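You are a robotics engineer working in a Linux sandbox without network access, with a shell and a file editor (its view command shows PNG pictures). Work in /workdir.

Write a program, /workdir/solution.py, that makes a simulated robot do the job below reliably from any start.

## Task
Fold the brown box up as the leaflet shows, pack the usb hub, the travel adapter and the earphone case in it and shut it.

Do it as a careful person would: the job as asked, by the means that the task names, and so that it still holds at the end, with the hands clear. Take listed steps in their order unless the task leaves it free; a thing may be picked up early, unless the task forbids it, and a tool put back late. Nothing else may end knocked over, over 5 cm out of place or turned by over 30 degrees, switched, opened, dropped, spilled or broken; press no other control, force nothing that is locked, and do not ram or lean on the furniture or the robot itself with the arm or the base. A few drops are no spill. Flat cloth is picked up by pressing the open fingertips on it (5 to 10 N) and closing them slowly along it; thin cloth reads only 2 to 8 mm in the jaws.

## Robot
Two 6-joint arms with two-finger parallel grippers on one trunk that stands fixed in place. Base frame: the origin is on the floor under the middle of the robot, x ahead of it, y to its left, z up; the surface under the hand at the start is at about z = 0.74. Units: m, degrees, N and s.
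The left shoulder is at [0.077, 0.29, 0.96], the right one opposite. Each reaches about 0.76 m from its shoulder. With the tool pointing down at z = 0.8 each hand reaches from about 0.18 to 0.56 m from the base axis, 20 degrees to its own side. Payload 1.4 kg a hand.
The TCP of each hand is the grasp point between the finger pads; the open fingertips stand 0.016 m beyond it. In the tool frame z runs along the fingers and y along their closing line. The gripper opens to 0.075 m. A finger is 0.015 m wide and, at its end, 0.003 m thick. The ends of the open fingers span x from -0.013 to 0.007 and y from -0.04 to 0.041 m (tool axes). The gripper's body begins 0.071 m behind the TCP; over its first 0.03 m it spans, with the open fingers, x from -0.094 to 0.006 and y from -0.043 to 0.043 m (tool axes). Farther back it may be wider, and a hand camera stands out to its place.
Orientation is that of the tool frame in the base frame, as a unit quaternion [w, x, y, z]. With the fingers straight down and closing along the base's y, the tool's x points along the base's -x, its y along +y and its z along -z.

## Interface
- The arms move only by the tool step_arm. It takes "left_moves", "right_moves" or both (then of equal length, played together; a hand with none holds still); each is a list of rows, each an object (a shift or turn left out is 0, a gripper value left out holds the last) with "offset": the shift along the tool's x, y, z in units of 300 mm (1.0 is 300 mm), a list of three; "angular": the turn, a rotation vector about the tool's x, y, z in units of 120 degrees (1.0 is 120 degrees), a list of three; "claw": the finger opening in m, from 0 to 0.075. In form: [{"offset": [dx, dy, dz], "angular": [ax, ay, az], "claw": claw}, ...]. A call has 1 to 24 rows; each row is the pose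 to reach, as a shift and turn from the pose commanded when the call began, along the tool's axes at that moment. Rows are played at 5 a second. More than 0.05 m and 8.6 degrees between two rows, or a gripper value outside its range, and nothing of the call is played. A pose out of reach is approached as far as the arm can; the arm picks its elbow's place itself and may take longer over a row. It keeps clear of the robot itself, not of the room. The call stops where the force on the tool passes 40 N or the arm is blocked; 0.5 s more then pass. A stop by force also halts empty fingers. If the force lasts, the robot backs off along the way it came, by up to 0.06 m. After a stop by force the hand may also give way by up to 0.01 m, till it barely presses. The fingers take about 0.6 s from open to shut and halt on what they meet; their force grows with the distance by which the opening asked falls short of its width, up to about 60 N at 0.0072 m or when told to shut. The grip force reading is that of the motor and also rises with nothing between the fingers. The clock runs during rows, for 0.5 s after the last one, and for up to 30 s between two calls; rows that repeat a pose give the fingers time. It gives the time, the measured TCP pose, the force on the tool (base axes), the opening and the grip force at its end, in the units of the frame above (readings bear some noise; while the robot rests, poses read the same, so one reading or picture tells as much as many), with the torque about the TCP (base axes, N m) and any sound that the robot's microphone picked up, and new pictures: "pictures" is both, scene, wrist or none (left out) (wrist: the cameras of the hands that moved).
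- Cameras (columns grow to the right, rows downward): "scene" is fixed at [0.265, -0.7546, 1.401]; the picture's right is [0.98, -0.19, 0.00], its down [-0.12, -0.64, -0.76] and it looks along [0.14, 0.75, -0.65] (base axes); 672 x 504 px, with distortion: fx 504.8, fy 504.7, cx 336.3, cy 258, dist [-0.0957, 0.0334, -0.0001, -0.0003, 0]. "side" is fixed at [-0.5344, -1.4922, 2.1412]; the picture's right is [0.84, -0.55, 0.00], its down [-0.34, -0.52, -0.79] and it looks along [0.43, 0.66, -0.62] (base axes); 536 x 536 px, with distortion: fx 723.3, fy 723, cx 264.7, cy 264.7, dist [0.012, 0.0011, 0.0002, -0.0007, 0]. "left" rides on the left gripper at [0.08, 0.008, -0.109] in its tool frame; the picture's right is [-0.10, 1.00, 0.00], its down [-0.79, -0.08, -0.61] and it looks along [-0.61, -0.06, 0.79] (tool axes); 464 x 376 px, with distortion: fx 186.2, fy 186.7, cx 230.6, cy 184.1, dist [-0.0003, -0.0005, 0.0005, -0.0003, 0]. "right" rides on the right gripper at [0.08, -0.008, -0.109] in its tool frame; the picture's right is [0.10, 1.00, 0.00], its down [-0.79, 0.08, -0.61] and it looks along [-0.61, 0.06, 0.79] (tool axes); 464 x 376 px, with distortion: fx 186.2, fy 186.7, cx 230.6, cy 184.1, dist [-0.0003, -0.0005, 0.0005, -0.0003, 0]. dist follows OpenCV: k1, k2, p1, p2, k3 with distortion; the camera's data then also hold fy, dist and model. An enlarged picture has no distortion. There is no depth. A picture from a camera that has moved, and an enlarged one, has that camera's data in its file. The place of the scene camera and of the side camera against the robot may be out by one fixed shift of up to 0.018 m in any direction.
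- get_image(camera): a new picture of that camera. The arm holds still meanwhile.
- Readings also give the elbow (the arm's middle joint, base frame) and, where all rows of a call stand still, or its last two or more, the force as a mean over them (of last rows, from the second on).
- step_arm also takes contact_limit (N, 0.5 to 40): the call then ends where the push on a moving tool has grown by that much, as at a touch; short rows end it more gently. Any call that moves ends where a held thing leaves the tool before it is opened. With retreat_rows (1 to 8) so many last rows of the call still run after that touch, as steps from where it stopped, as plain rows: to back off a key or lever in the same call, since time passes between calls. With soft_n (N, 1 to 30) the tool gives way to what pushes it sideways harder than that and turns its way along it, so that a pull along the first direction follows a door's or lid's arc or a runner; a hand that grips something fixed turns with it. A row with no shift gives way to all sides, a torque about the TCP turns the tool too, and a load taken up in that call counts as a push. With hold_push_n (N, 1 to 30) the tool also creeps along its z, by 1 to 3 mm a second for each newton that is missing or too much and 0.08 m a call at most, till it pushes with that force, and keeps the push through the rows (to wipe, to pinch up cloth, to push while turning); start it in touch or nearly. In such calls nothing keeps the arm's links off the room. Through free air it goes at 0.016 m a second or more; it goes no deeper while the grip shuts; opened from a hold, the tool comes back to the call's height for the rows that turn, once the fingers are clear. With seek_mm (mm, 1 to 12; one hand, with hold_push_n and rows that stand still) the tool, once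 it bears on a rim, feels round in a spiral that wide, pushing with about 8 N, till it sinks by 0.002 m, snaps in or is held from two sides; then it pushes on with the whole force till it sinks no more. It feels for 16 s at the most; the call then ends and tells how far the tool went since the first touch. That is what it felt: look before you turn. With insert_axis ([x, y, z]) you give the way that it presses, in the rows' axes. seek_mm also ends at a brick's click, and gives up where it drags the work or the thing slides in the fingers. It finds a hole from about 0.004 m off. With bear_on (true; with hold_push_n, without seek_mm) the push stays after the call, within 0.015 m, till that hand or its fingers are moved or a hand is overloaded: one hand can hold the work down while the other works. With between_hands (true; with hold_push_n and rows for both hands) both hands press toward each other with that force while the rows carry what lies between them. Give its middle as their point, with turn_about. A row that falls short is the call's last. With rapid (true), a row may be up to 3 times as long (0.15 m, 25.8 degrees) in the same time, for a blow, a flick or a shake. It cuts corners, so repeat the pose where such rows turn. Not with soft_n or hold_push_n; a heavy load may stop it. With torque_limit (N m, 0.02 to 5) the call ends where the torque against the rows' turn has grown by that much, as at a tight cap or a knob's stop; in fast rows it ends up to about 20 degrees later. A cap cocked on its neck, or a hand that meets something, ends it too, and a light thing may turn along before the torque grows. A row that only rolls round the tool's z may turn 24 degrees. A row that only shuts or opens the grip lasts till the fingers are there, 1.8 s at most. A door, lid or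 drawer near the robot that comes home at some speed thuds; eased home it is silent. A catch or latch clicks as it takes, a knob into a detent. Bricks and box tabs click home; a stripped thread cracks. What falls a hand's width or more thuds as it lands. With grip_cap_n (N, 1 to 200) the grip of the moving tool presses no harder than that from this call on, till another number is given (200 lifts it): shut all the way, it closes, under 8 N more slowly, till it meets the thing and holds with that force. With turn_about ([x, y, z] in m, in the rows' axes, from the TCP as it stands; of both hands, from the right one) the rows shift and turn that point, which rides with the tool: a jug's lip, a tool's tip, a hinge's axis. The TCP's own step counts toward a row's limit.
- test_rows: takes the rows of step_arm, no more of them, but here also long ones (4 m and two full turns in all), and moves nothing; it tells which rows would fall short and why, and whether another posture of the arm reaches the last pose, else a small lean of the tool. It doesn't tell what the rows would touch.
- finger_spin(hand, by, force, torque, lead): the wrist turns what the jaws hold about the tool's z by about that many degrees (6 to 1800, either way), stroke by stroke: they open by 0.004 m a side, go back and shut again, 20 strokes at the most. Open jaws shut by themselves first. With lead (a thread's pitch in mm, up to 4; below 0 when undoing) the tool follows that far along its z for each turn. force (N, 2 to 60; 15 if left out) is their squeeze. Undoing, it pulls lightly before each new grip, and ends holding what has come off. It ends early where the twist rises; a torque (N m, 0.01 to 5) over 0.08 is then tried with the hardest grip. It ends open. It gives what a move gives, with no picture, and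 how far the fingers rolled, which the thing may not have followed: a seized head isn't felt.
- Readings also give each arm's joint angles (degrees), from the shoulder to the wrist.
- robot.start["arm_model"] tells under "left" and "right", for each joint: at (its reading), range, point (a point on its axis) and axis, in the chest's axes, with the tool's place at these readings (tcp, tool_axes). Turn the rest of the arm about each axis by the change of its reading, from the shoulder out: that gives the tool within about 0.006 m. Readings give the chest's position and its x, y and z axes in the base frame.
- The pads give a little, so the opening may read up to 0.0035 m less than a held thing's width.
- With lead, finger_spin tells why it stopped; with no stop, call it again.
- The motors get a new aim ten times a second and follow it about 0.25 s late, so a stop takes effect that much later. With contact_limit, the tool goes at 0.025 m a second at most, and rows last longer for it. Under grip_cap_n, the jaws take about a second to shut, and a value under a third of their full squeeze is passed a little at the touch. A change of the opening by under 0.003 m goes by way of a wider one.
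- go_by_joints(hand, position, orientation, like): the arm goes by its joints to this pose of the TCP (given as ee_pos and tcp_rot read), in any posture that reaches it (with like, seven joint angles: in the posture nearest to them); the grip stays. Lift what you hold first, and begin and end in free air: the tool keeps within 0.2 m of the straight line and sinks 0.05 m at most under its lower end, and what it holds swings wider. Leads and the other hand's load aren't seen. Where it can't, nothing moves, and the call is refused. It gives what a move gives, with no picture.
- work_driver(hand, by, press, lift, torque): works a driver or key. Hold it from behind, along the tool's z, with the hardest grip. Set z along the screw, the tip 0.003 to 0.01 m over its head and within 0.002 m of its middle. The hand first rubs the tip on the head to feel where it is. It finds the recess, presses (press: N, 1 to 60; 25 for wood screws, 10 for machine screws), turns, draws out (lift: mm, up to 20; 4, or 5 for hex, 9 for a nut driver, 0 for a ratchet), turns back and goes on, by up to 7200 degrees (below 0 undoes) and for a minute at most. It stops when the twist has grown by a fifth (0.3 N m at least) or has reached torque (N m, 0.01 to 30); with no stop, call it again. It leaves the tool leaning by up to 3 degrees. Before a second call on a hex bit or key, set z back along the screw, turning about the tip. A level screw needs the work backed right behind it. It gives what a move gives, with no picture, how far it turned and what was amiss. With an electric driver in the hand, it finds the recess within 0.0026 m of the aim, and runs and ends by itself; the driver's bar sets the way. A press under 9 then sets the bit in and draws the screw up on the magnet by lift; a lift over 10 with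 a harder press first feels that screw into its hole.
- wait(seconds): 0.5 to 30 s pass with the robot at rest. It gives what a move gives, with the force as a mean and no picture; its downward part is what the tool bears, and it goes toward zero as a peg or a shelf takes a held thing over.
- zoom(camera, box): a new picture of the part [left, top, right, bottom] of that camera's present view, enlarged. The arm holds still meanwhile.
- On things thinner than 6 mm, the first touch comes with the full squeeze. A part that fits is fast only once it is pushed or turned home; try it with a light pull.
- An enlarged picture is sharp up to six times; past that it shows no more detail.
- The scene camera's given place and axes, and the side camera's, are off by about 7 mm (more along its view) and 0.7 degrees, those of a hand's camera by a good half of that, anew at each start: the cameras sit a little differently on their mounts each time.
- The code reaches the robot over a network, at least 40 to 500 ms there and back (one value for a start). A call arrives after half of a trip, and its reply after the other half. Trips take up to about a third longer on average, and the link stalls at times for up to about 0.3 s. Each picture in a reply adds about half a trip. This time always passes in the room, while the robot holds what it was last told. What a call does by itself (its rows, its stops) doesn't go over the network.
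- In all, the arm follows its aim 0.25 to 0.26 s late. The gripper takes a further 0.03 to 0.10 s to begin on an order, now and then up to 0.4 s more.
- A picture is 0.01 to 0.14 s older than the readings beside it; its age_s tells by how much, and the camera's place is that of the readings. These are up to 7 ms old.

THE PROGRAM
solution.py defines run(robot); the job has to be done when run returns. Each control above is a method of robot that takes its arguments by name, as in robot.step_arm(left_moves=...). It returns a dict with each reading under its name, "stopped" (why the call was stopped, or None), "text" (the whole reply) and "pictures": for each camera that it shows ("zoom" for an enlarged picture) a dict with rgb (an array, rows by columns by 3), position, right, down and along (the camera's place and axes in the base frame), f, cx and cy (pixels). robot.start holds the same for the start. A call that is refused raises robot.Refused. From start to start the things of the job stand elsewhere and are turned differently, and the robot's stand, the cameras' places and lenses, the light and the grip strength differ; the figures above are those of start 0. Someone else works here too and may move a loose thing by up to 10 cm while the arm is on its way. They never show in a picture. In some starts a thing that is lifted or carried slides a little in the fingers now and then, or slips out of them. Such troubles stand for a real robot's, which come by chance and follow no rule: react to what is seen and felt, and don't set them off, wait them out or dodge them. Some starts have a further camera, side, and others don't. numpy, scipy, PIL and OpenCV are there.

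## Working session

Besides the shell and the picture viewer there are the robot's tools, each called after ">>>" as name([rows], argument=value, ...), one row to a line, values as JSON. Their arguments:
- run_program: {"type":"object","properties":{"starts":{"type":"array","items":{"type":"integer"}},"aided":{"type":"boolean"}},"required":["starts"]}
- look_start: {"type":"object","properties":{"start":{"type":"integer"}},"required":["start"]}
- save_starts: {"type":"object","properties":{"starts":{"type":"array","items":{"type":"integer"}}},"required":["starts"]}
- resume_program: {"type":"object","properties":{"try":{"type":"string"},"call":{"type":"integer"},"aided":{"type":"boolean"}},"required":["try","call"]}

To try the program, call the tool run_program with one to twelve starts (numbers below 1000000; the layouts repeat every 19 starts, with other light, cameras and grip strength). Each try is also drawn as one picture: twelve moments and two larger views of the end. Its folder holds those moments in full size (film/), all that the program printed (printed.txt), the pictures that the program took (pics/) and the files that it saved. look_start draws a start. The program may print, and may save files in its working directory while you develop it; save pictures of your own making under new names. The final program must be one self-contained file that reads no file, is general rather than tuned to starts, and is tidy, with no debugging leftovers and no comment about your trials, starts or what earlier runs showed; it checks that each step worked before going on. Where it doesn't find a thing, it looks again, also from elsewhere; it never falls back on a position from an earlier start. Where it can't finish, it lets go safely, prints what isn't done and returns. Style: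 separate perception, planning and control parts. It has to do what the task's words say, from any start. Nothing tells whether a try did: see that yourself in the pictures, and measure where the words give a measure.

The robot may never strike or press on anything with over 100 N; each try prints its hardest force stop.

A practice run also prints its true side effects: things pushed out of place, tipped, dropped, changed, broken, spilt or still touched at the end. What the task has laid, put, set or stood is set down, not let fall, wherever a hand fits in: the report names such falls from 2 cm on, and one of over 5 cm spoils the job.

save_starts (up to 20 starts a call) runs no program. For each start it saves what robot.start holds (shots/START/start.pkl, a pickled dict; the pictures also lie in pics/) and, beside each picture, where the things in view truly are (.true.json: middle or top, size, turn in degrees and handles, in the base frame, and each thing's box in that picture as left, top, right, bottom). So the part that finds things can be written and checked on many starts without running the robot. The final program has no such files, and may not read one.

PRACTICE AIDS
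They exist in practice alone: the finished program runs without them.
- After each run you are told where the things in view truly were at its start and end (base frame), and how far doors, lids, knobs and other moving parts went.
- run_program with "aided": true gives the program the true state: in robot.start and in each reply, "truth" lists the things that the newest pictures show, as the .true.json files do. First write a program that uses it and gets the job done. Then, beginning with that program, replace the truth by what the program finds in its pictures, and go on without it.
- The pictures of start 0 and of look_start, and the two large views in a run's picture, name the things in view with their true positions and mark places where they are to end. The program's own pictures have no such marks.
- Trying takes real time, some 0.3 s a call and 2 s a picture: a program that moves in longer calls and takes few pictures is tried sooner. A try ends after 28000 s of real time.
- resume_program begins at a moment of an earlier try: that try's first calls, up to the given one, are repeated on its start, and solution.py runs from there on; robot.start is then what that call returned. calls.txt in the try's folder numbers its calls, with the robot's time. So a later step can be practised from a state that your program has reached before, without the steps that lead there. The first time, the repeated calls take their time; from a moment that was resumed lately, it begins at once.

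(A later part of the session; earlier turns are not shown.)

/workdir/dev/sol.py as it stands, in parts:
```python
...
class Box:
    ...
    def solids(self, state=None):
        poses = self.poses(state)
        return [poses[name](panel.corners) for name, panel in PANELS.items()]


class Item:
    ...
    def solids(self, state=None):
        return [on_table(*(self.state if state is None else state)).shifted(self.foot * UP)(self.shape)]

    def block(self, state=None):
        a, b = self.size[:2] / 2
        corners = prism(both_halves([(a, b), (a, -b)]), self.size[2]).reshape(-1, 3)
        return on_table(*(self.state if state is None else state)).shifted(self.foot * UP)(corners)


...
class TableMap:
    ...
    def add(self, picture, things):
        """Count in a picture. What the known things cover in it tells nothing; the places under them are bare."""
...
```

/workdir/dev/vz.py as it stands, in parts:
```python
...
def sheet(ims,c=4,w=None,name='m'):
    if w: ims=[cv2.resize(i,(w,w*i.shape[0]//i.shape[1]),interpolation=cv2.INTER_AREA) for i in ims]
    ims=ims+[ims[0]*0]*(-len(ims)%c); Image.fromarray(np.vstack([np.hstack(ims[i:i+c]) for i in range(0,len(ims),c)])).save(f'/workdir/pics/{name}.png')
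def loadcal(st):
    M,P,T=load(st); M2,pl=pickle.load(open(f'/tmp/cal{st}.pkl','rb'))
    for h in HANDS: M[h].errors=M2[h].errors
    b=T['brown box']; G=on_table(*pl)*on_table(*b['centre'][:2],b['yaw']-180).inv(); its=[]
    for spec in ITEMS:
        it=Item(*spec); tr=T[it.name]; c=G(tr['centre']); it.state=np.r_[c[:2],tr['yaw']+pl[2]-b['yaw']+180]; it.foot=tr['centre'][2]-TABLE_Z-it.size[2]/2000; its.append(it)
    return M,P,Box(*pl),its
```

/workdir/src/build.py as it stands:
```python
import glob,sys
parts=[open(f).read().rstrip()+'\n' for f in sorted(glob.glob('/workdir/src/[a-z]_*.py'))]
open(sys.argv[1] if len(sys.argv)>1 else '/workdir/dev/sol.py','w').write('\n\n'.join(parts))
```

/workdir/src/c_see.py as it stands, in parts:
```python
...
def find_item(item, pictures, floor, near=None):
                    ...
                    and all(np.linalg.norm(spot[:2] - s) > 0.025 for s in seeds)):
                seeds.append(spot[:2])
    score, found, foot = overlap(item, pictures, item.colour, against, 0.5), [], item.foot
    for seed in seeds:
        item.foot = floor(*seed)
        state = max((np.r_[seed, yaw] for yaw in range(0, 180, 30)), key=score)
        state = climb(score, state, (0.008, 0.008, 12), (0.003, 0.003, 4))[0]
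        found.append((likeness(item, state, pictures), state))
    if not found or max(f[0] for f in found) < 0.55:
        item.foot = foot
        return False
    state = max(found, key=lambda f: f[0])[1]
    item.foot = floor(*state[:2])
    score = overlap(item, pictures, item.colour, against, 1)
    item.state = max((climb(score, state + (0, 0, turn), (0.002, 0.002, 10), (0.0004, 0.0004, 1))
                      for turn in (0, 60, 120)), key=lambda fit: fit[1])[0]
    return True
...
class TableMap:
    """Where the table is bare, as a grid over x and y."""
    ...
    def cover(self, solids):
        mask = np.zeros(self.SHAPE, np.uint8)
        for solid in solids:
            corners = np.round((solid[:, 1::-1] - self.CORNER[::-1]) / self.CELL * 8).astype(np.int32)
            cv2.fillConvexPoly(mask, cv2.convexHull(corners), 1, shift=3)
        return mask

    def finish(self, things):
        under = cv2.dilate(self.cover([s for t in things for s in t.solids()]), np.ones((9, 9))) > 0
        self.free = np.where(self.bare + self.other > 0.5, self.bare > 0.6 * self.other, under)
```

```bash
cd /workdir; sed -i 's/max(f\[0\] for f in found) < 0.55:/max(f[0] for f in found) < 0.5:/' src/c_see.py; for r in 034 048 056 065 067 068 069 077 080 081; do echo "== $r"; grep -v MSG runs/${r}_start0/printed.txt | cut -c1-210 | head -22; done
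```

```text
== 034
drag [ 2.6 -2.1 -0.6] [ -4.5 -10.3  -0.4]
[10] dragged: box [0.353, 0.042, 0.742] 0 tilt 0 
MARK dragged 12
bite 70.1 67.8 10.9
bite 68.9 54.800000000000004 0.1
[27] bitten: box [0.35, 0.041, 0.741] 1 tilt 0 Ls=16
MARK held 33
[40] top: l [52.1 36.1 32.7] e[-3.9 -3.9 -2.4] F[5 0 2] w0.0 box [0.349, 0.041, 0.741] 1 tilt 0 Ls=135 Lfe=-2 Lbe=-2
[45] side: box [0.349, 0.041, 0.741] 1 tilt 0 Ls=80 Lfe=-1 Lbe=-1
MARK far 45
drag [-3.7  2.6 -0.5] [-16.   -6.3  -0.5]
[54] dragged: box [0.395, 0.048, 0.742] 0 tilt 0 Ls=80 Lfe=-1 Lbe=-1
MARK dragged 56
bite 66.10000000000001 56.099999999999994 0.0
bite 65.9 55.4 0.1
[71] bitten: box [0.393, 0.048, 0.741] 0 tilt 0 Ls=80 Lfe=-1 Lbe=-1
MARK held 77
[84] top: l [-22.3  25.5  44.7] e[ 33.7 -14.5   9.6] F[-1  1  1] w0.0 box [0.393, 0.048, 0.741] 0 tilt 0 Ls=80 Lfe=-1 Lbe=-1
[89] side: box [0.393, 0.048, 0.741] 0 tilt 0 Ls=80 Lfe=-1
MARK near 89
203.48596215248108
== 048
bite r-2.3 in9.8 w59.6 g13 | r3.3 in9.6 w59.4 g12 | r16.1 in10.9 w58.4 g6 | r31.2 in8.4 w36.3 g0 |  False
[67] bitten: box [0.394, 0.048, 0.741] 0 tilt 0 Rs=14 Ls=80 Lfe=-1 Lbe=-1
bite r-1.8 in8.1 w56.9 g12 | r3.9 in8.4 w56.7 g10 | r16.8 in9.5 w55.0 g9 | r32.0 in9.2 w52.3 g9 |  True
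[78] bitten: box [0.394, 0.048, 0.741] 0 tilt 0 Rs=28 Ls=80 Lfe=-1 Lbe=-1
MARK bitten 78
MARK held 84
[88] at edge: l [-103.8   43.5    4.6] e[ 5.4 -1.5  1.5] F[-4  1  2] w45.6 box [0.394, 0.048, 0.741] 0 tilt 0 Rs=22 Ls=80 Lbe=-1
[90] 30: l [-98.3  43.6  15.4] e[ 5.  -1.4  0. ] F[-4  1 -2] w45.6 box [0.394, 0.048, 0.741] 0 tilt 0 Rs=37 Ls=80 Lbe=-1
[92] 50: l [-87.9  44.3  26.2] e[ 4.6 -0.7 -2.8] F[-2 -1 -4] w45.6 box [0.394, 0.049, 0.741] 0 tilt 0 Rs=53 Ls=80 Lbe=-1
[94] 80: l [-73.4  48.3  38.6] e[-4.4  3.3 -2.8] F[-5  2 -1] w45.6 box [0.396, 0.051, 0.741] -1 tilt 0 Rs=69 Ls=80 Lbe=-1
[97] 132: l [-28.4  46.7  33.6] e[ 5.2  1.7 -1.8] F[-5  2  2] w45.6 box [0.397, 0.051, 0.741] -1 tilt 0 Rs=134 Ls=80 Lfe=-1 Rbe=-0 Lbe=-1
[102] side: box [0.397, 0.051, 0.741] -1 tilt 0 Rs=79 Ls=80 Lfe=-1 Rbe=-0 Lbe=-1
MARK near 102
== 056
[103] start: box [0.397, 0.051, 0.741] -1 tilt 0 Rs=79 Ls=80 Lfe=-1 Rbe=-0 Lbe=-1
bite r-2.2 in10.6 w59.0 g10 | r3.2 in10.1 w58.8 g10 | r15.6 in10.8 w58.2 g5 | r29.9 in11.7 w56.7 g4 |  True
[115] bitten: box [0.397, 0.053, 0.742] -2 tilt 0 Rs=79 Ls=80 Lfe=-1 top=1 in=8
bite r-2.0 in10.4 w57.8 g10 | r3.4 in10.2 w57.3 g9 | r15.6 in10.7 w56.5 g9 | r30.2 in11.6 w54.4 g5 |  True
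[128] bitten: box [0.397, 0.054, 0.742] -2 tilt 0 Rs=79 Ls=80 Lfe=-1 top=1 in=14
4 139.9
6 141.7
8 143.9
10 148.5
[142] waited 146.1: l [49.5 34.6 24.7] e[-0.3  4.6 -1.6] F[6 0 8] w0.0 box [0.396, 0.055, 0.741] -1 tilt 0 Rs=79 Ls=145 Lfe=-24 Lbe=-24 top=1 in=14
[147] far: box [0.396, 0.055, 0.741] -1 tilt 0 Rs=79 Ls=86 Lfe=-11 Lbe=-11 top=1 in=14
4 143.8
6 145.6
[159] waited 145.8: l [-48.3  30.1  25.8] e[ 1.6  0.1 -0.4] F[-7  1  8] w0.0 box [0.397, 0.055, 0.741] -1 tilt 0 Rs=146 Ls=86 Rfe=-26 Lfe=-11 Rbe=-26 Lbe=-11 top=1 in=14
[164] near: box [0.397, 0.056, 0.742] -1 tilt 0 Rs=87 Ls=86 Rfe=-12 Lfe=-11 Rbe=-12 Lbe=-11 top=1 in=14
MARK sides 164
[176] top: l [52.3 51.9 14.5] e[-0.4 -0.6  1.5] F[-2  1  1] w0.0 box [0.394, 0.056, 0.741] -1 tilt 0 Rs=87 Ls=86 Rfe=-12 Lfe=142 Rbe=-12 Lbe=-11 top=1 in=14
[179] ear: box [0.394, 0.056, 0.741] -1 tilt 0 Rs=87 Ls=86 Rfe=-12 Lfe=83 Rbe=-12 Lbe=-11 top=1 in=14
[198] top: r [ 55.4 -52.7  14.8] e[ 2.7 -0.2  1.8] F[-3 -1  0] w0.0 box [0.395, 0.056, 0.742] -2 tilt 0 Rs=86 Ls=87 Lfe=83 Rbe=-12 Lbe=143 top=1 in=14
[201] ear: box [0.395, 0.056, 0.742] -2 tilt 0 Rs=86 Ls=87 Lfe=83 Rbe=-12 Lbe=83 top=1 in=14
[220] top: l [-54.7  53.4  11.6] e[-5.2 -1.6 -1.4] F[ 1  0 -1] w0.0 box [0.394, 0.055, 0.741] -2 tilt 0 Rs=87 Ls=87 Rfe=148 Lfe=83 Rbe=-12 Lbe=83 top=1 in=14
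[223] ear: box [0.394, 0.055, 0.741] -2 tilt 0 Rs=87 Ls=87 Rfe=86 Lfe=83 Rbe=-12 Lbe=83 top=1 in=14
== 065
14 0
19 2
[291] front: box [0.388, 0.061, 0.741] -3 tilt 0 Rs=88 Ls=89 Rfe=90 Lfe=90 Rbe=82 Lbe=83 fw=90 top=78 in=101 Rw=1
MARK front 291
bite r-2.9 in9.6 w47.0 g12 | r3.2 in9.9 w46.8 g11 | r16.3 in10.9 w46.2 g7 | r31.2 in8.3 w24.8 g0 |  False
[304] bitten: box [0.389, 0.061, 0.741] -3 tilt 0 Rfe=90 Rbe=82 Lbe=83 fw=90 top=78 in=101 Rw=1 flap=8
bite r-2.8 in10.4 w51.0 g10 | r3.3 in10.1 w50.6 g8 | r16.2 in10.5 w49.3 g8 | r32.1 in10.9 w46.4 g6 |  True
[317] bitten: box [0.389, 0.058, 0.742] -3 tilt 0 Rfe=90 Rbe=82 Lbe=83 fw=90 top=78 in=101 Rw=1 flap=25
  ~~~~~~~~~^^^^^^^^^^^^^^^^^^^^^^^^^^^^^^^^^^^^^^^^^^^^^^^^^^^^^^^^^
  File "/workdir/dev/core.py", line 303, in play
    self.send([{h: c[min(i, len(c) - 1)] for h, c in todo.items()}
    ~~~~~~~~~^^^^^^^^^^^^^^^^^^^^^^^^^^^^^^^^^^^^^^^^^^^^^^^^^^^^^
               for i in range(max(map(len, todo.values())) + rest)], **options)
               ^^^^^^^^^^^^^^^^^^^^^^^^^^^^^^^^^^^^^^^^^^^^^^^^^^^^^^^^^^^^^^^^
  File "/workdir/dev/core.py", line 295, in send
    raise Trouble(reply["stopped"] or "a pose is out of reach")
core.Trouble: stopped in row 6 (right hand): the force on the tool passed its limit at 40 N (the readings are from after the stop); the commanded pose is now the measured one

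== 067
drag [-10.1   0.3   0.2] [-8.5 -2.2 -0.3]
[302] dragged: box [0.412, 0.06, 0.741] -2 tilt 0 Rs=88 Ls=89 Rbe=82 Lbe=83 Rw=1
[315] top: r [ 61.4 -48.9  17.3] e[ 2.8 -1.1  4.3] F[-3 -2  2] w0.0 box [0.41, 0.064, 0.742] -2 tilt 0 Rs=88 Ls=89 Rbe=82 Lbe=155
[318] ear: box [0.41, 0.064, 0.741] -2 tilt 0 Rs=89 Ls=89 Rbe=82 Lbe=92
[324] ear: box [0.41, 0.064, 0.742] -2 tilt 0 Rs=89 Ls=89 Rbe=82 Lbe=92 Rw=1
[337] top: r [-64.2 -52.5   8.6] e[-8.5 -3.2 -4.4] F[ 2  0 -2] w0.0 box [0.407, 0.063, 0.741] -2 tilt 0 Rs=90 Ls=89 Rbe=158 Lbe=92 Rw=1
[340] ear: box [0.407, 0.063, 0.741] -2 tilt 0 Rs=90 Ls=89 Rbe=94 Lbe=92 Rw=1
[346] ear: box [0.408, 0.063, 0.742] -2 tilt 0 Rs=90 Ls=89 Rbe=94 Lbe=92 Rw=1
MARK ears 346
bite r-2 in4 w60.7 g0 F24 | r-2 in6 w46.2 g12 F19 | r33 in5 w29.8 g0 F18 |  False
[357] bitten: box [0.408, 0.064, 0.742] -2 tilt 0 Rs=90 Rbe=94 Lbe=92 Rw=7
bite r-2 in7 w60.9 g0 F23 | r-2 in7 w47.0 g8 F21 | r33 in6 w42.4 g7 F21 |  True
[368] bitten: box [0.407, 0.065, 0.742] -2 tilt 0 Rs=90 Rbe=94 Lbe=92 Rw=22
bite r-3 in14 w60.1 g0 F24 | r-3 in13 w55.4 g6 F18 | r28 in19 w25.6 g0 F16 |  False
[378] bitten: box [0.399, 0.065, 0.741] -3 tilt 0 Ls=89 Rbe=93 Lbe=92 Rw=22 Lw=0 flap=1
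bite r-3 in14 w60.3 g0 F24 | r-3 in13 w55.6 g9 F19 | r28 in18 w26.7 g0 F16 |  False
[388] bitten: box [0.392, 0.065, 0.742] -3 tilt 0 Ls=89 Rbe=93 Lbe=92 Rw=22 Lw=4 flap=1
bite r-3 in14 w60.3 g0 F22 | r-3 in10 w50.4 g9 F19 | r28 in19 w26.9 g0 F17 |  False
[398] bitten: box [0.383, 0.066, 0.742] -4 tilt 0 Ls=89 Rbe=93 Lbe=92 Rw=22 Lw=4 flap=1
bite r-3 in15 w60.5 g0 F23 | r-2 in11 w53.1 g9 F18 | r29 in17 w26.0 g0 F17 |  False
[408] bitten: box [0.377, 0.068, 0.742] -5 tilt 0 Ls=89 Rbe=93 Lbe=92 Rw=22 Lw=5 flap=1
bite r-3 in15 w60.7 g0 F24 | r-2 in11 w53.1 g9 F20 | r29 in18 w26.9 g0 F16 |  False
== 068
bite r-3.0 in15 w60.5 g0 F-2,21 | r-1.7 in11 w56.5 g10 F5,18 | r29.7 in12 w29.2 g0 F1,15 |  False
[357] bitten: box [0.407, 0.062, 0.741] -2 tilt 0 Rw=1 Lw=1
bite r-2.6 in13 w60.1 g0 F-2,23 | r-1.1 in10 w56.3 g10 F2,18 | r30.1 in10 w28.3 g0 F2,14 |  False
[367] bitten: box [0.405, 0.061, 0.742] -2 tilt 0 Rw=1 Lw=7
bite r-3.0 in14 w59.8 g0 F-3,24 | r-1.9 in9 w53.1 g10 F2,17 | r31.7 in10 w42.0 g4 F6,12 |  True
[378] bitten: box [0.401, 0.063, 0.742] -4 tilt 0 Rw=1 Lw=17
bite r-3.2 in14 w60.5 g0 F-2,22 | r-1.6 in8 w53.1 g9 F2,17 | r31.3 in8 w38.2 g22 F3,16 |  None
[391] bitten: box [0.398, 0.065, 0.742] -5 tilt 0 Rw=1 Lw=24 flap=1
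bite r-2.2 in8 w60.9 g0 F3,25 | r-2.3 in9 w52.3 g10 F7,19 | r30.7 in8 w25.8 g0 F4,18 |  False
[401] bitten: box [0.397, 0.066, 0.742] -6 tilt 0 Rw=4 Lw=24 flap=1
bite r-2.0 in6 w60.9 g0 F0,24 | r-2.1 in7 w47.0 g5 F5,19 | r31.8 in5 w26.5 g0 F6,18 |  False
[411] bitten: box [0.396, 0.066, 0.742] -6 tilt 0 Rw=6 Lw=23 flap=1
bite r-2.1 in7 w60.5 g0 F0,24 | r-1.9 in8 w47.7 g10 F6,23 | r33.3 in6 w43.3 g4 F7,19 |  True
[422] bitten: box [0.395, 0.067, 0.742] -6 tilt 0 Rw=21 Lw=23 flap=1
bite r-2.6 in10 w60.1 g0 F-2,24 | r-2.6 in8 w49.6 g5 F5,21 | r31.4 in6 w25.8 g0 F3,17 |  False
[432] bitten: box [0.396, 0.063, 0.742] -6 tilt 0 Rw=21 Lw=23 flap=1
bite r-2.6 in11 w58.8 g0 F-1,24 | r-2.8 in10 w50.4 g6 F5,22 | r31.2 in8 w25.2 g0 F1,18 |  False
[442] bitten: box [0.396, 0.06, 0.741] -6 tilt 0 Rw=21 Lw=23 flap=2
bite r-2.8 in10 w59.0 g0 F-3,24 | r-2.8 in9 w51.0 g7 F7,22 | r31.3 in5 w24.8 g0 F2,17 |  False
[452] bitten: box [0.396, 0.056, 0.742] -6 tilt 0 Rw=21 Lw=23 flap=4
bite r-2.7 in11 w59.6 g0 F-2,24 | r-2.3 in6 w47.0 g19 F5,20 | r33.4 in3 w41.4 g4 F4,19 |  True
[463] bitten: box [0.396, 0.055, 0.742] -6 tilt 0 Rw=21 Lw=23 flap=19
== 069
90:62 r28 b0,0 | 90:78 r31 b2,0 | 94:103 r32 b3,1 | 119:128 r34 b2,1 | 144:150 r36 b1,1 | 
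[492] 150: r [ -24.6 -259.2   25.1] e[7.2 0.8 0.3] F[-5  2  2] w44.9 box [0.396, 0.053, 0.742] -5 tilt 0 Rw=146 Lw=23 flap=29
[495] wing: box [0.396, 0.053, 0.742] -5 tilt 0 Rw=86 Lw=23 flap=29
90:81 r27 b0,0 | 97:90 r27 b1,1 | 106:110 r26 b1,1 | 126:131 r31 b-0,2 | 147:153 r32 b-1,2 | 
[506] 150: r [  22.3 -259.    19.9] e[-8.3  1.  -3.5] F[ 4 -1  1] w44.7 box [0.396, 0.052, 0.742] -5 tilt 0 Rw=86 Lw=160 flap=29
[509] wing: box [0.396, 0.052, 0.742] -5 tilt 0 Rw=86 Lw=94 flap=29
MARK wings 509
90:105 r26 b0,0 | 121:134 r32 b-1,-0 | 150:157 r34 b-2,-2 | 165:169 r32 b-2,-3 | 
[520] 165: r [   0.9 -248.2   14.6] e[ 0.9  2.9 -1.4] F[-2  0  2] w44.5 box [0.396, 0.052, 0.742] -5 tilt 0 Rw=86 Lw=94 flap=161
[523] flap: box [0.396, 0.052, 0.742] -5 tilt 0 Rw=86 Lw=94 flap=95
[530] lid parts: box [0.396, 0.052, 0.742] -5 tilt 0 Rbe=93 Rw=86 Lw=94 flap=95
MARK lidparts 530
[537] 15: l [-0.4 82.9 52.6] e[-0.4  0.9  0.6] F[ 0  2 17] w0.0 r [  -3.9 -293.5   44.9] e[-3.9  3.2 -0.9] F[ 0 -2 -2] w0.0 box [0.396, 0.052, 0.742] -5 tilt 0 Rbe=93 Lbe=91 lid=6 Rw=86 Lw=94 flap=95
[540] 115: l [ 2.2 90.6 52.5] e[2.2 8.6 0.5] F[ 1  4 18] w0.0 r [ -0.8 -65.1 150.2] e[-0.8  1.1 -0.5] F[-1 -1  3] w0.0 box [0.402, 0.06, 0.741] -4 tilt 0 Rbe=144 Lbe=137 lid=112 Rw=98 Lw=101 flap=97
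[542] set: l [ 2.2 90.4 52.5] e[2.2 8.4 0.5] F[ 0  3 20] w0.0 r [  -4.3 -201.    10.9] e[-4.3 -0.9 -1.1] F[0 0 2] w0.0 box [0.402, 0.06, 0.741] -4 tilt 0 Rbe=94 lid=57 Rw=86 Lw=94 flap=96
[544] 0: l [ 2.2 90.3 52.5] e[2.2 8.3 0.5] F[ 0  4 18] w0.0 r [   3.9 -133.5    6.6] e[3.9 6.  3.6] F[-2 -3  1] w0.0 box [0.402, 0.06, 0.741] -4 tilt 0 Rbe=94 Lbe=92 lid=64 Rw=86 Lw=94
MARK corner 544
[546] 20: l [ 2.2 90.3 52.5] e[2.2 8.3 0.5] F[ 0  4 19] w0.0 r [  -0.2 -132.8   16.9] e[-0.2  3.  -4.2] F[ 2 -1 -2] w0.0 box [0.401, 0.059, 0.742] -4 tilt 0 Rbe=94 Lbe=92 bw=6 lid=65 Rw=86 Lw=94
[548] 45: l [ 2.2 90.3 52.5] e[2.2 8.3 0.5] F[ 0  5 18] w0.0 r [  -4.8 -126.5   28.8] e[ -4.8  -3.6 -11.2] F[-2 -3 -2] w0.0 box [0.401, 0.059, 0.742] -4 tilt 0 Rbe=94 Lbe=92 bw=11 lid=87 Rw=86 Lw=94
[550] 70: l [ 2.2 90.4 52.4] e[2.2 8.4 0.4] F[ 0  3 18] w0.0 r [  -4.  -122.5   30.3] e[ -4.  -19.3 -21.5] F[ -2 -10   0] w0.0 box [0.402, 0.059, 0.741] -4 tilt 0 Rbe=94 Lbe=92 bw=12 lid=93 Rw=86 Lw=94
[552] 90: l [ 2.8 92.2 52.6] e[ 2.8 10.2  0.6] F[ 0  7 19] w0.0 r [  -2.3 -119.    30.8] e[ -2.3 -34.  -23.7] F[ -5 -17   6] w0.0 box [0.403, 0.062, 0.741] -3 tilt 0 Rbe=94 Lbe=92 bw=12 lid=92 Rw=86 Lw=94
== 077
[510] start: l [  -2.6 -188.7   -0.7] e[-2.5  0.3 -2.7] F[-1  4 22] w0.0 r [  62.4 -261.6   93.1] e[ 2.4 -1.6  3.1] F[-1  1 -1] w44.5 box [0.396, 0.052, 0.742] -5 tilt 0 Rbe=93 Lbe=91 Rw=86 Lw=94 flap=29
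90:92 r25 b0,0 | 108:113 r26 b-0,1 | 116:121 r26 b-1,1 | 
[520] 116: r [  -1.5 -265.8   29.2] e[-1.5  1.7 -3.5] F[-4 -4  0] w44.9 box [0.396, 0.052, 0.742] -5 tilt 0 Rbe=93 Lbe=91 Rw=86 Lw=94 flap=114
[523] flap: box [0.396, 0.052, 0.742] -5 tilt 0 Rbe=93 Lbe=91 Rw=86 Lw=94 flap=64
MARK flap 523
^^^^^^^^^
  File "/workdir/dev/core.py", line 293, in send
    self.anchor()
    ~~~~~~~~~~~^^
  File "/workdir/dev/core.py", line 242, in anchor
    reply = self.take(self.robot.go_by_joints(hand=h, position=tcp.p.tolist(), orientation=to_quat(tcp.R)))
                      ~~~~~~~~~~~~~~~~~~~~~~~^^^^^^^^^^^^^^^^^^^^^^^^^^^^^^^^^^^^^^^^^^^^^^^^^^^^^^^^^^^^^
  File "/workdir/dev/dbg.py", line 18, in f
    r=getattr(s._r,k)(**a); s.n+=1; s.note(r); return r
    return self._answer()
           ~~~~~~~~~~~~^^
Refused: it found no way there; nothing moved

== 080
[534] 82: l [-16.1   4.5   4.6] e[ 3.9 -0.5  2.6] F[-3  4 21] w0.0 r [-76.6 -74.5 180.4] e[  6.  -13.8  -4.1] F[ 1 -6 -7] w2.7 box [0.397, 0.05, 0.741] -5 tilt 0 Rbe=93 Lbe=91 bw=85 lid=-3 Rw=88 flap=60
[540] free: l [-17.5   5.3  90.8] e[2.5 0.3 0.8] F[ 1  0 -1] w0.0 r [ -82.4 -170.   206.2] e[-1.3  1.7 -1.1] F[-2 -2  0] w19.5 box [0.397, 0.05, 0.741] -6 tilt 0 Rbe=93 Lbe=91 Rw=86 flap=60
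MARK back 540
[549] 55 est 53: l [-0.6 81.9 52.2] e[-0.6 -1.1  0.1] F[ 0  4 18] w0.0 r [ -0.4 -54.4  77. ] e[-0.4  0.6  1. ] F[-3 -3  2] w0.0 box [0.401, 0.048, 0.741] -2 tilt 0 Rbe=93 Lbe=92 bw=91 lid=51 Rw=87 flap=60
MARK 55 549
[551] 75 est 73: l [-0.6 82.  52.1] e[-0.6 -1.   0. ] F[ 0  4 19] w0.0 r [ -0.9 -15.8  74.2] e[ -0.9 -10.1  -1.7] F[-3 -5  3] w0.0 box [0.401, 0.048, 0.741] -2 tilt 0 Rbe=93 bw=91 lid=72 Rw=88 Lw=94 flap=60
[553] 40 est 73: l [ -9.8 106.3   0.9] e[ -9.8  23.3 -51.1] F[2 1 0] w0.0 r [ -3.7 -10.2  75.3] e[-3.7 -3.2 -4.8] F[0 0 0] w0.0 box [0.397, 0.055, 0.741] -2 tilt 0 Rbe=93 bw=90 lid=71 Rw=88 Lw=94 flap=59
[555] 24 est 70: l [-12.2 103.8   8.8] e[-12.2  20.8 -43.2] F[ 2  2 -2] w0.0 r [ -2.5 -11.7  78.9] e[-2.5 -3.7 -4. ] F[-2 -2  1] w0.0 box [0.398, 0.055, 0.741] -2 tilt 0 Rbe=93 bw=90 lid=68 Rw=88 Lw=94 flap=70
[557] open est 69: l [-12.  101.8  10. ] e[-12.   23.3 -44. ] F[ 1  1 -1] w9.9 r [ -1.4 -12.8  80.8] e[-1.4 -4.7 -2.1] F[-1 -1  1] w0.0 box [0.398, 0.055, 0.741] -3 tilt 0 Rbe=93 bw=90 lid=67 Rw=88 Lw=94 flap=8
[559] down est 80: l [-12.2 104.4   9.3] e[-12.2  25.9 -44.8] F[ 0  2 -2] w9.9 r [-1.8 -9.1 65.6] e[-1.8 -4.3 -3.1] F[ 0 -2  8] w0.0 box [0.398, 0.053, 0.741] -3 tilt 0 Rbe=93 bw=91 lid=79 Rw=88 Lw=94 flap=72
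[561] closed est 85: l [ -5.6 103.2  19.1] e[ -5.6  20.2 -32.9] F[0 0 0] w0.0 r [-1.7 -8.  59.7] e[-1.7 -3.6 -6.1] F[ 0 -1  4] w0.0 box [0.398, 0.052, 0.741] -3 tilt 0 Rbe=93 bw=90 lid=84 Rw=88 Lw=94 flap=53
[563] pressed est 86: l [ -5.  105.3  18.5] e[ -5.   22.3 -33.5] F[1 1 1] w0.0 r [-2.2 -8.1 57.7] e[-2.2 -5.7  5.2] F[ 0 -2 10] w0.0 box [0.398, 0.053, 0.741] -3 tilt 0 Rbe=93 bw=91 lid=85 Rw=88 Lw=94 flap=48
MARK pressed 563
[565] right off est 51: box [0.404, 0.066, 0.741] -4 tilt 0 bw=80 lid=58 Rw=86 Lw=94 flap=52
[567] free est 50: box [0.401, 0.052, 0.741] -7 tilt 0 bw=82 lid=59 Rw=87 Lw=93 flap=52
[570] 30 s est -57:  bw~51 box [0.4, 0.052, 0.741] -7 tilt 0 lid=50 Rw=86 Lw=93 flap=52
[571] 30 s:  bw~51 box [0.4, 0.052, 0.741] -7 tilt 0 Rbe=89 lid=50 Rw=86 Lw=93 flap=52
== 081
[551] 64 est 64: l [-0.5 81.9 52.1] e[-0.5 -1.1  0.1] F[ 0  4 19] w0.0 r [  3.  -15.1  87.7] e[ 3.   1.  -1.1] F[2 1 1] w0.0 box [0.401, 0.048, 0.741] -2 tilt 0 Rbe=93 bw=90 lid=63 Rw=88 Lw=94 flap=60
[554] 73 est 71: l [ -2.7 124.4  61.1] e[-2.7 -0.6 -1.9] F[ 0  0 -2] w0.0 r [  1.3 -10.3  79.4] e[1.3 1.  2.2] F[0 0 2] w0.0 box [0.401, 0.048, 0.741] -2 tilt 0 Rbe=93 bw=90 lid=70 Rw=88 Lw=94 flap=60
[556] half est 70: l [ 3.1 89.8 61.8] e[ 3.1  3.8 -1.2] F[ 1  2 -2] w0.0 r [  1.4 -10.2  80.8] e[1.4 1.5 2.2] F[ 2 -2  4] w0.0 box [0.4, 0.049, 0.741] -2 tilt 0 Rbe=93 bw=90 lid=68 Rw=88 Lw=94 flap=74
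[558] in est 67: l [ 4.4 71.8 62.5] e[ 4.4 -0.2 -0.5] F[-2  3  0] w0.0 r [  1.4 -12.5  84.5] e[1.4 1.1 3.4] F[1 0 3] w0.0 box [0.4, 0.049, 0.741] -2 tilt 0 Rbe=93 bw=90 lid=66 Rw=88 Lw=94 flap=99
[560] down est 80: l [ 4.  71.  59.6] e[ 4.  -1.  -3.4] F[-2  3 -1] w0.0 r [ 1.1 -8.  66.7] e[1.1 1.5 0.4] F[ 0 -2  6] w0.0 box [0.4, 0.049, 0.741] -2 tilt 0 Rbe=93 bw=89 lid=80 Rw=88 Lw=94 flap=108
[562] away est 87: l [  2.4 102.1  66.9] e[ 2.4  2.1 -1.1] F[ 0 -1 -1] w0.0 r [ 1.5 -8.3 57. ] e[ 1.5 -0.3 -5.2] F[2 0 3] w0.0 box [0.4, 0.049, 0.741] -2 tilt 0 Rbe=92 bw=88 lid=90 Rw=88 Lw=94 flap=90
[564] pressed est 92: l [  0.9 101.9  67.6] e[ 0.9  1.9 -0.4] F[ 0 -1 -1] w0.0 r [ 1.4 -8.7 49.2] e[ 1.4 -1.3 -3.3] F[1 0 8] w0.0 box [0.4, 0.048, 0.741] -2 tilt 0 Rbe=92 bw=88 lid=94 Rw=88 Lw=94 flap=86
MARK pressed 564
[566] right off est 50: box [0.4, 0.048, 0.741] -2 tilt 0 Rbe=92 bw=88 lid=94 Rw=88 Lw=94 flap=86
[568] free est 50: box [0.4, 0.048, 0.741] -2 tilt 0 Rbe=92 bw=88 lid=94 Rw=88 Lw=94 flap=86
[571] 30 s est -58: box [0.4, 0.048, 0.741] -2 tilt 0 bw=88 lid=94 Rw=88 Lw=94 flap=86
[572] 30 s:  bw~88 box [0.4, 0.048, 0.741] -2 tilt 0 lid=94 Rw=88 Lw=94 flap=86
```

```bash
cd /workdir; python src/build.py; cd dev; cat > t.py <<'E'
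from vz import *
ims=[]
for st in (1,3,4,9,12,14,16,17):
    M,P,box,its=loadcal(st); T=TableMap()
    for p in P: T.add(p,[box]+its)
    T.finish([box]+its)
    im=np.where(T.free[...,None],255,90).astype(np.uint8).repeat(3,2)
    im[T.cover(box.solids())>0]=(200,160,110); im[T.cover([i.block() for i in its])>0]=(255,0,0)
    im[:,::20]//=2; im[::20]//=2
    im=cv2.resize(np.ascontiguousarray(im[::-1,::-1]),(400,214)); cv2.putText(im,str(st),(4,16),0,.6,(255,255,0))
    s=np.array(Image.open(f'../shots/{st}/pics/000_scene.png').convert('RGB')); s=(np.clip(s/np.percentile(s,99),0,1)**.75*255).astype(np.uint8)
    ims.append(np.vstack([im,cv2.resize(s,(400,300),interpolation=cv2.INTER_AREA)]))
sheet(ims,4)
E
python t.py
```

```text
(no output)
```

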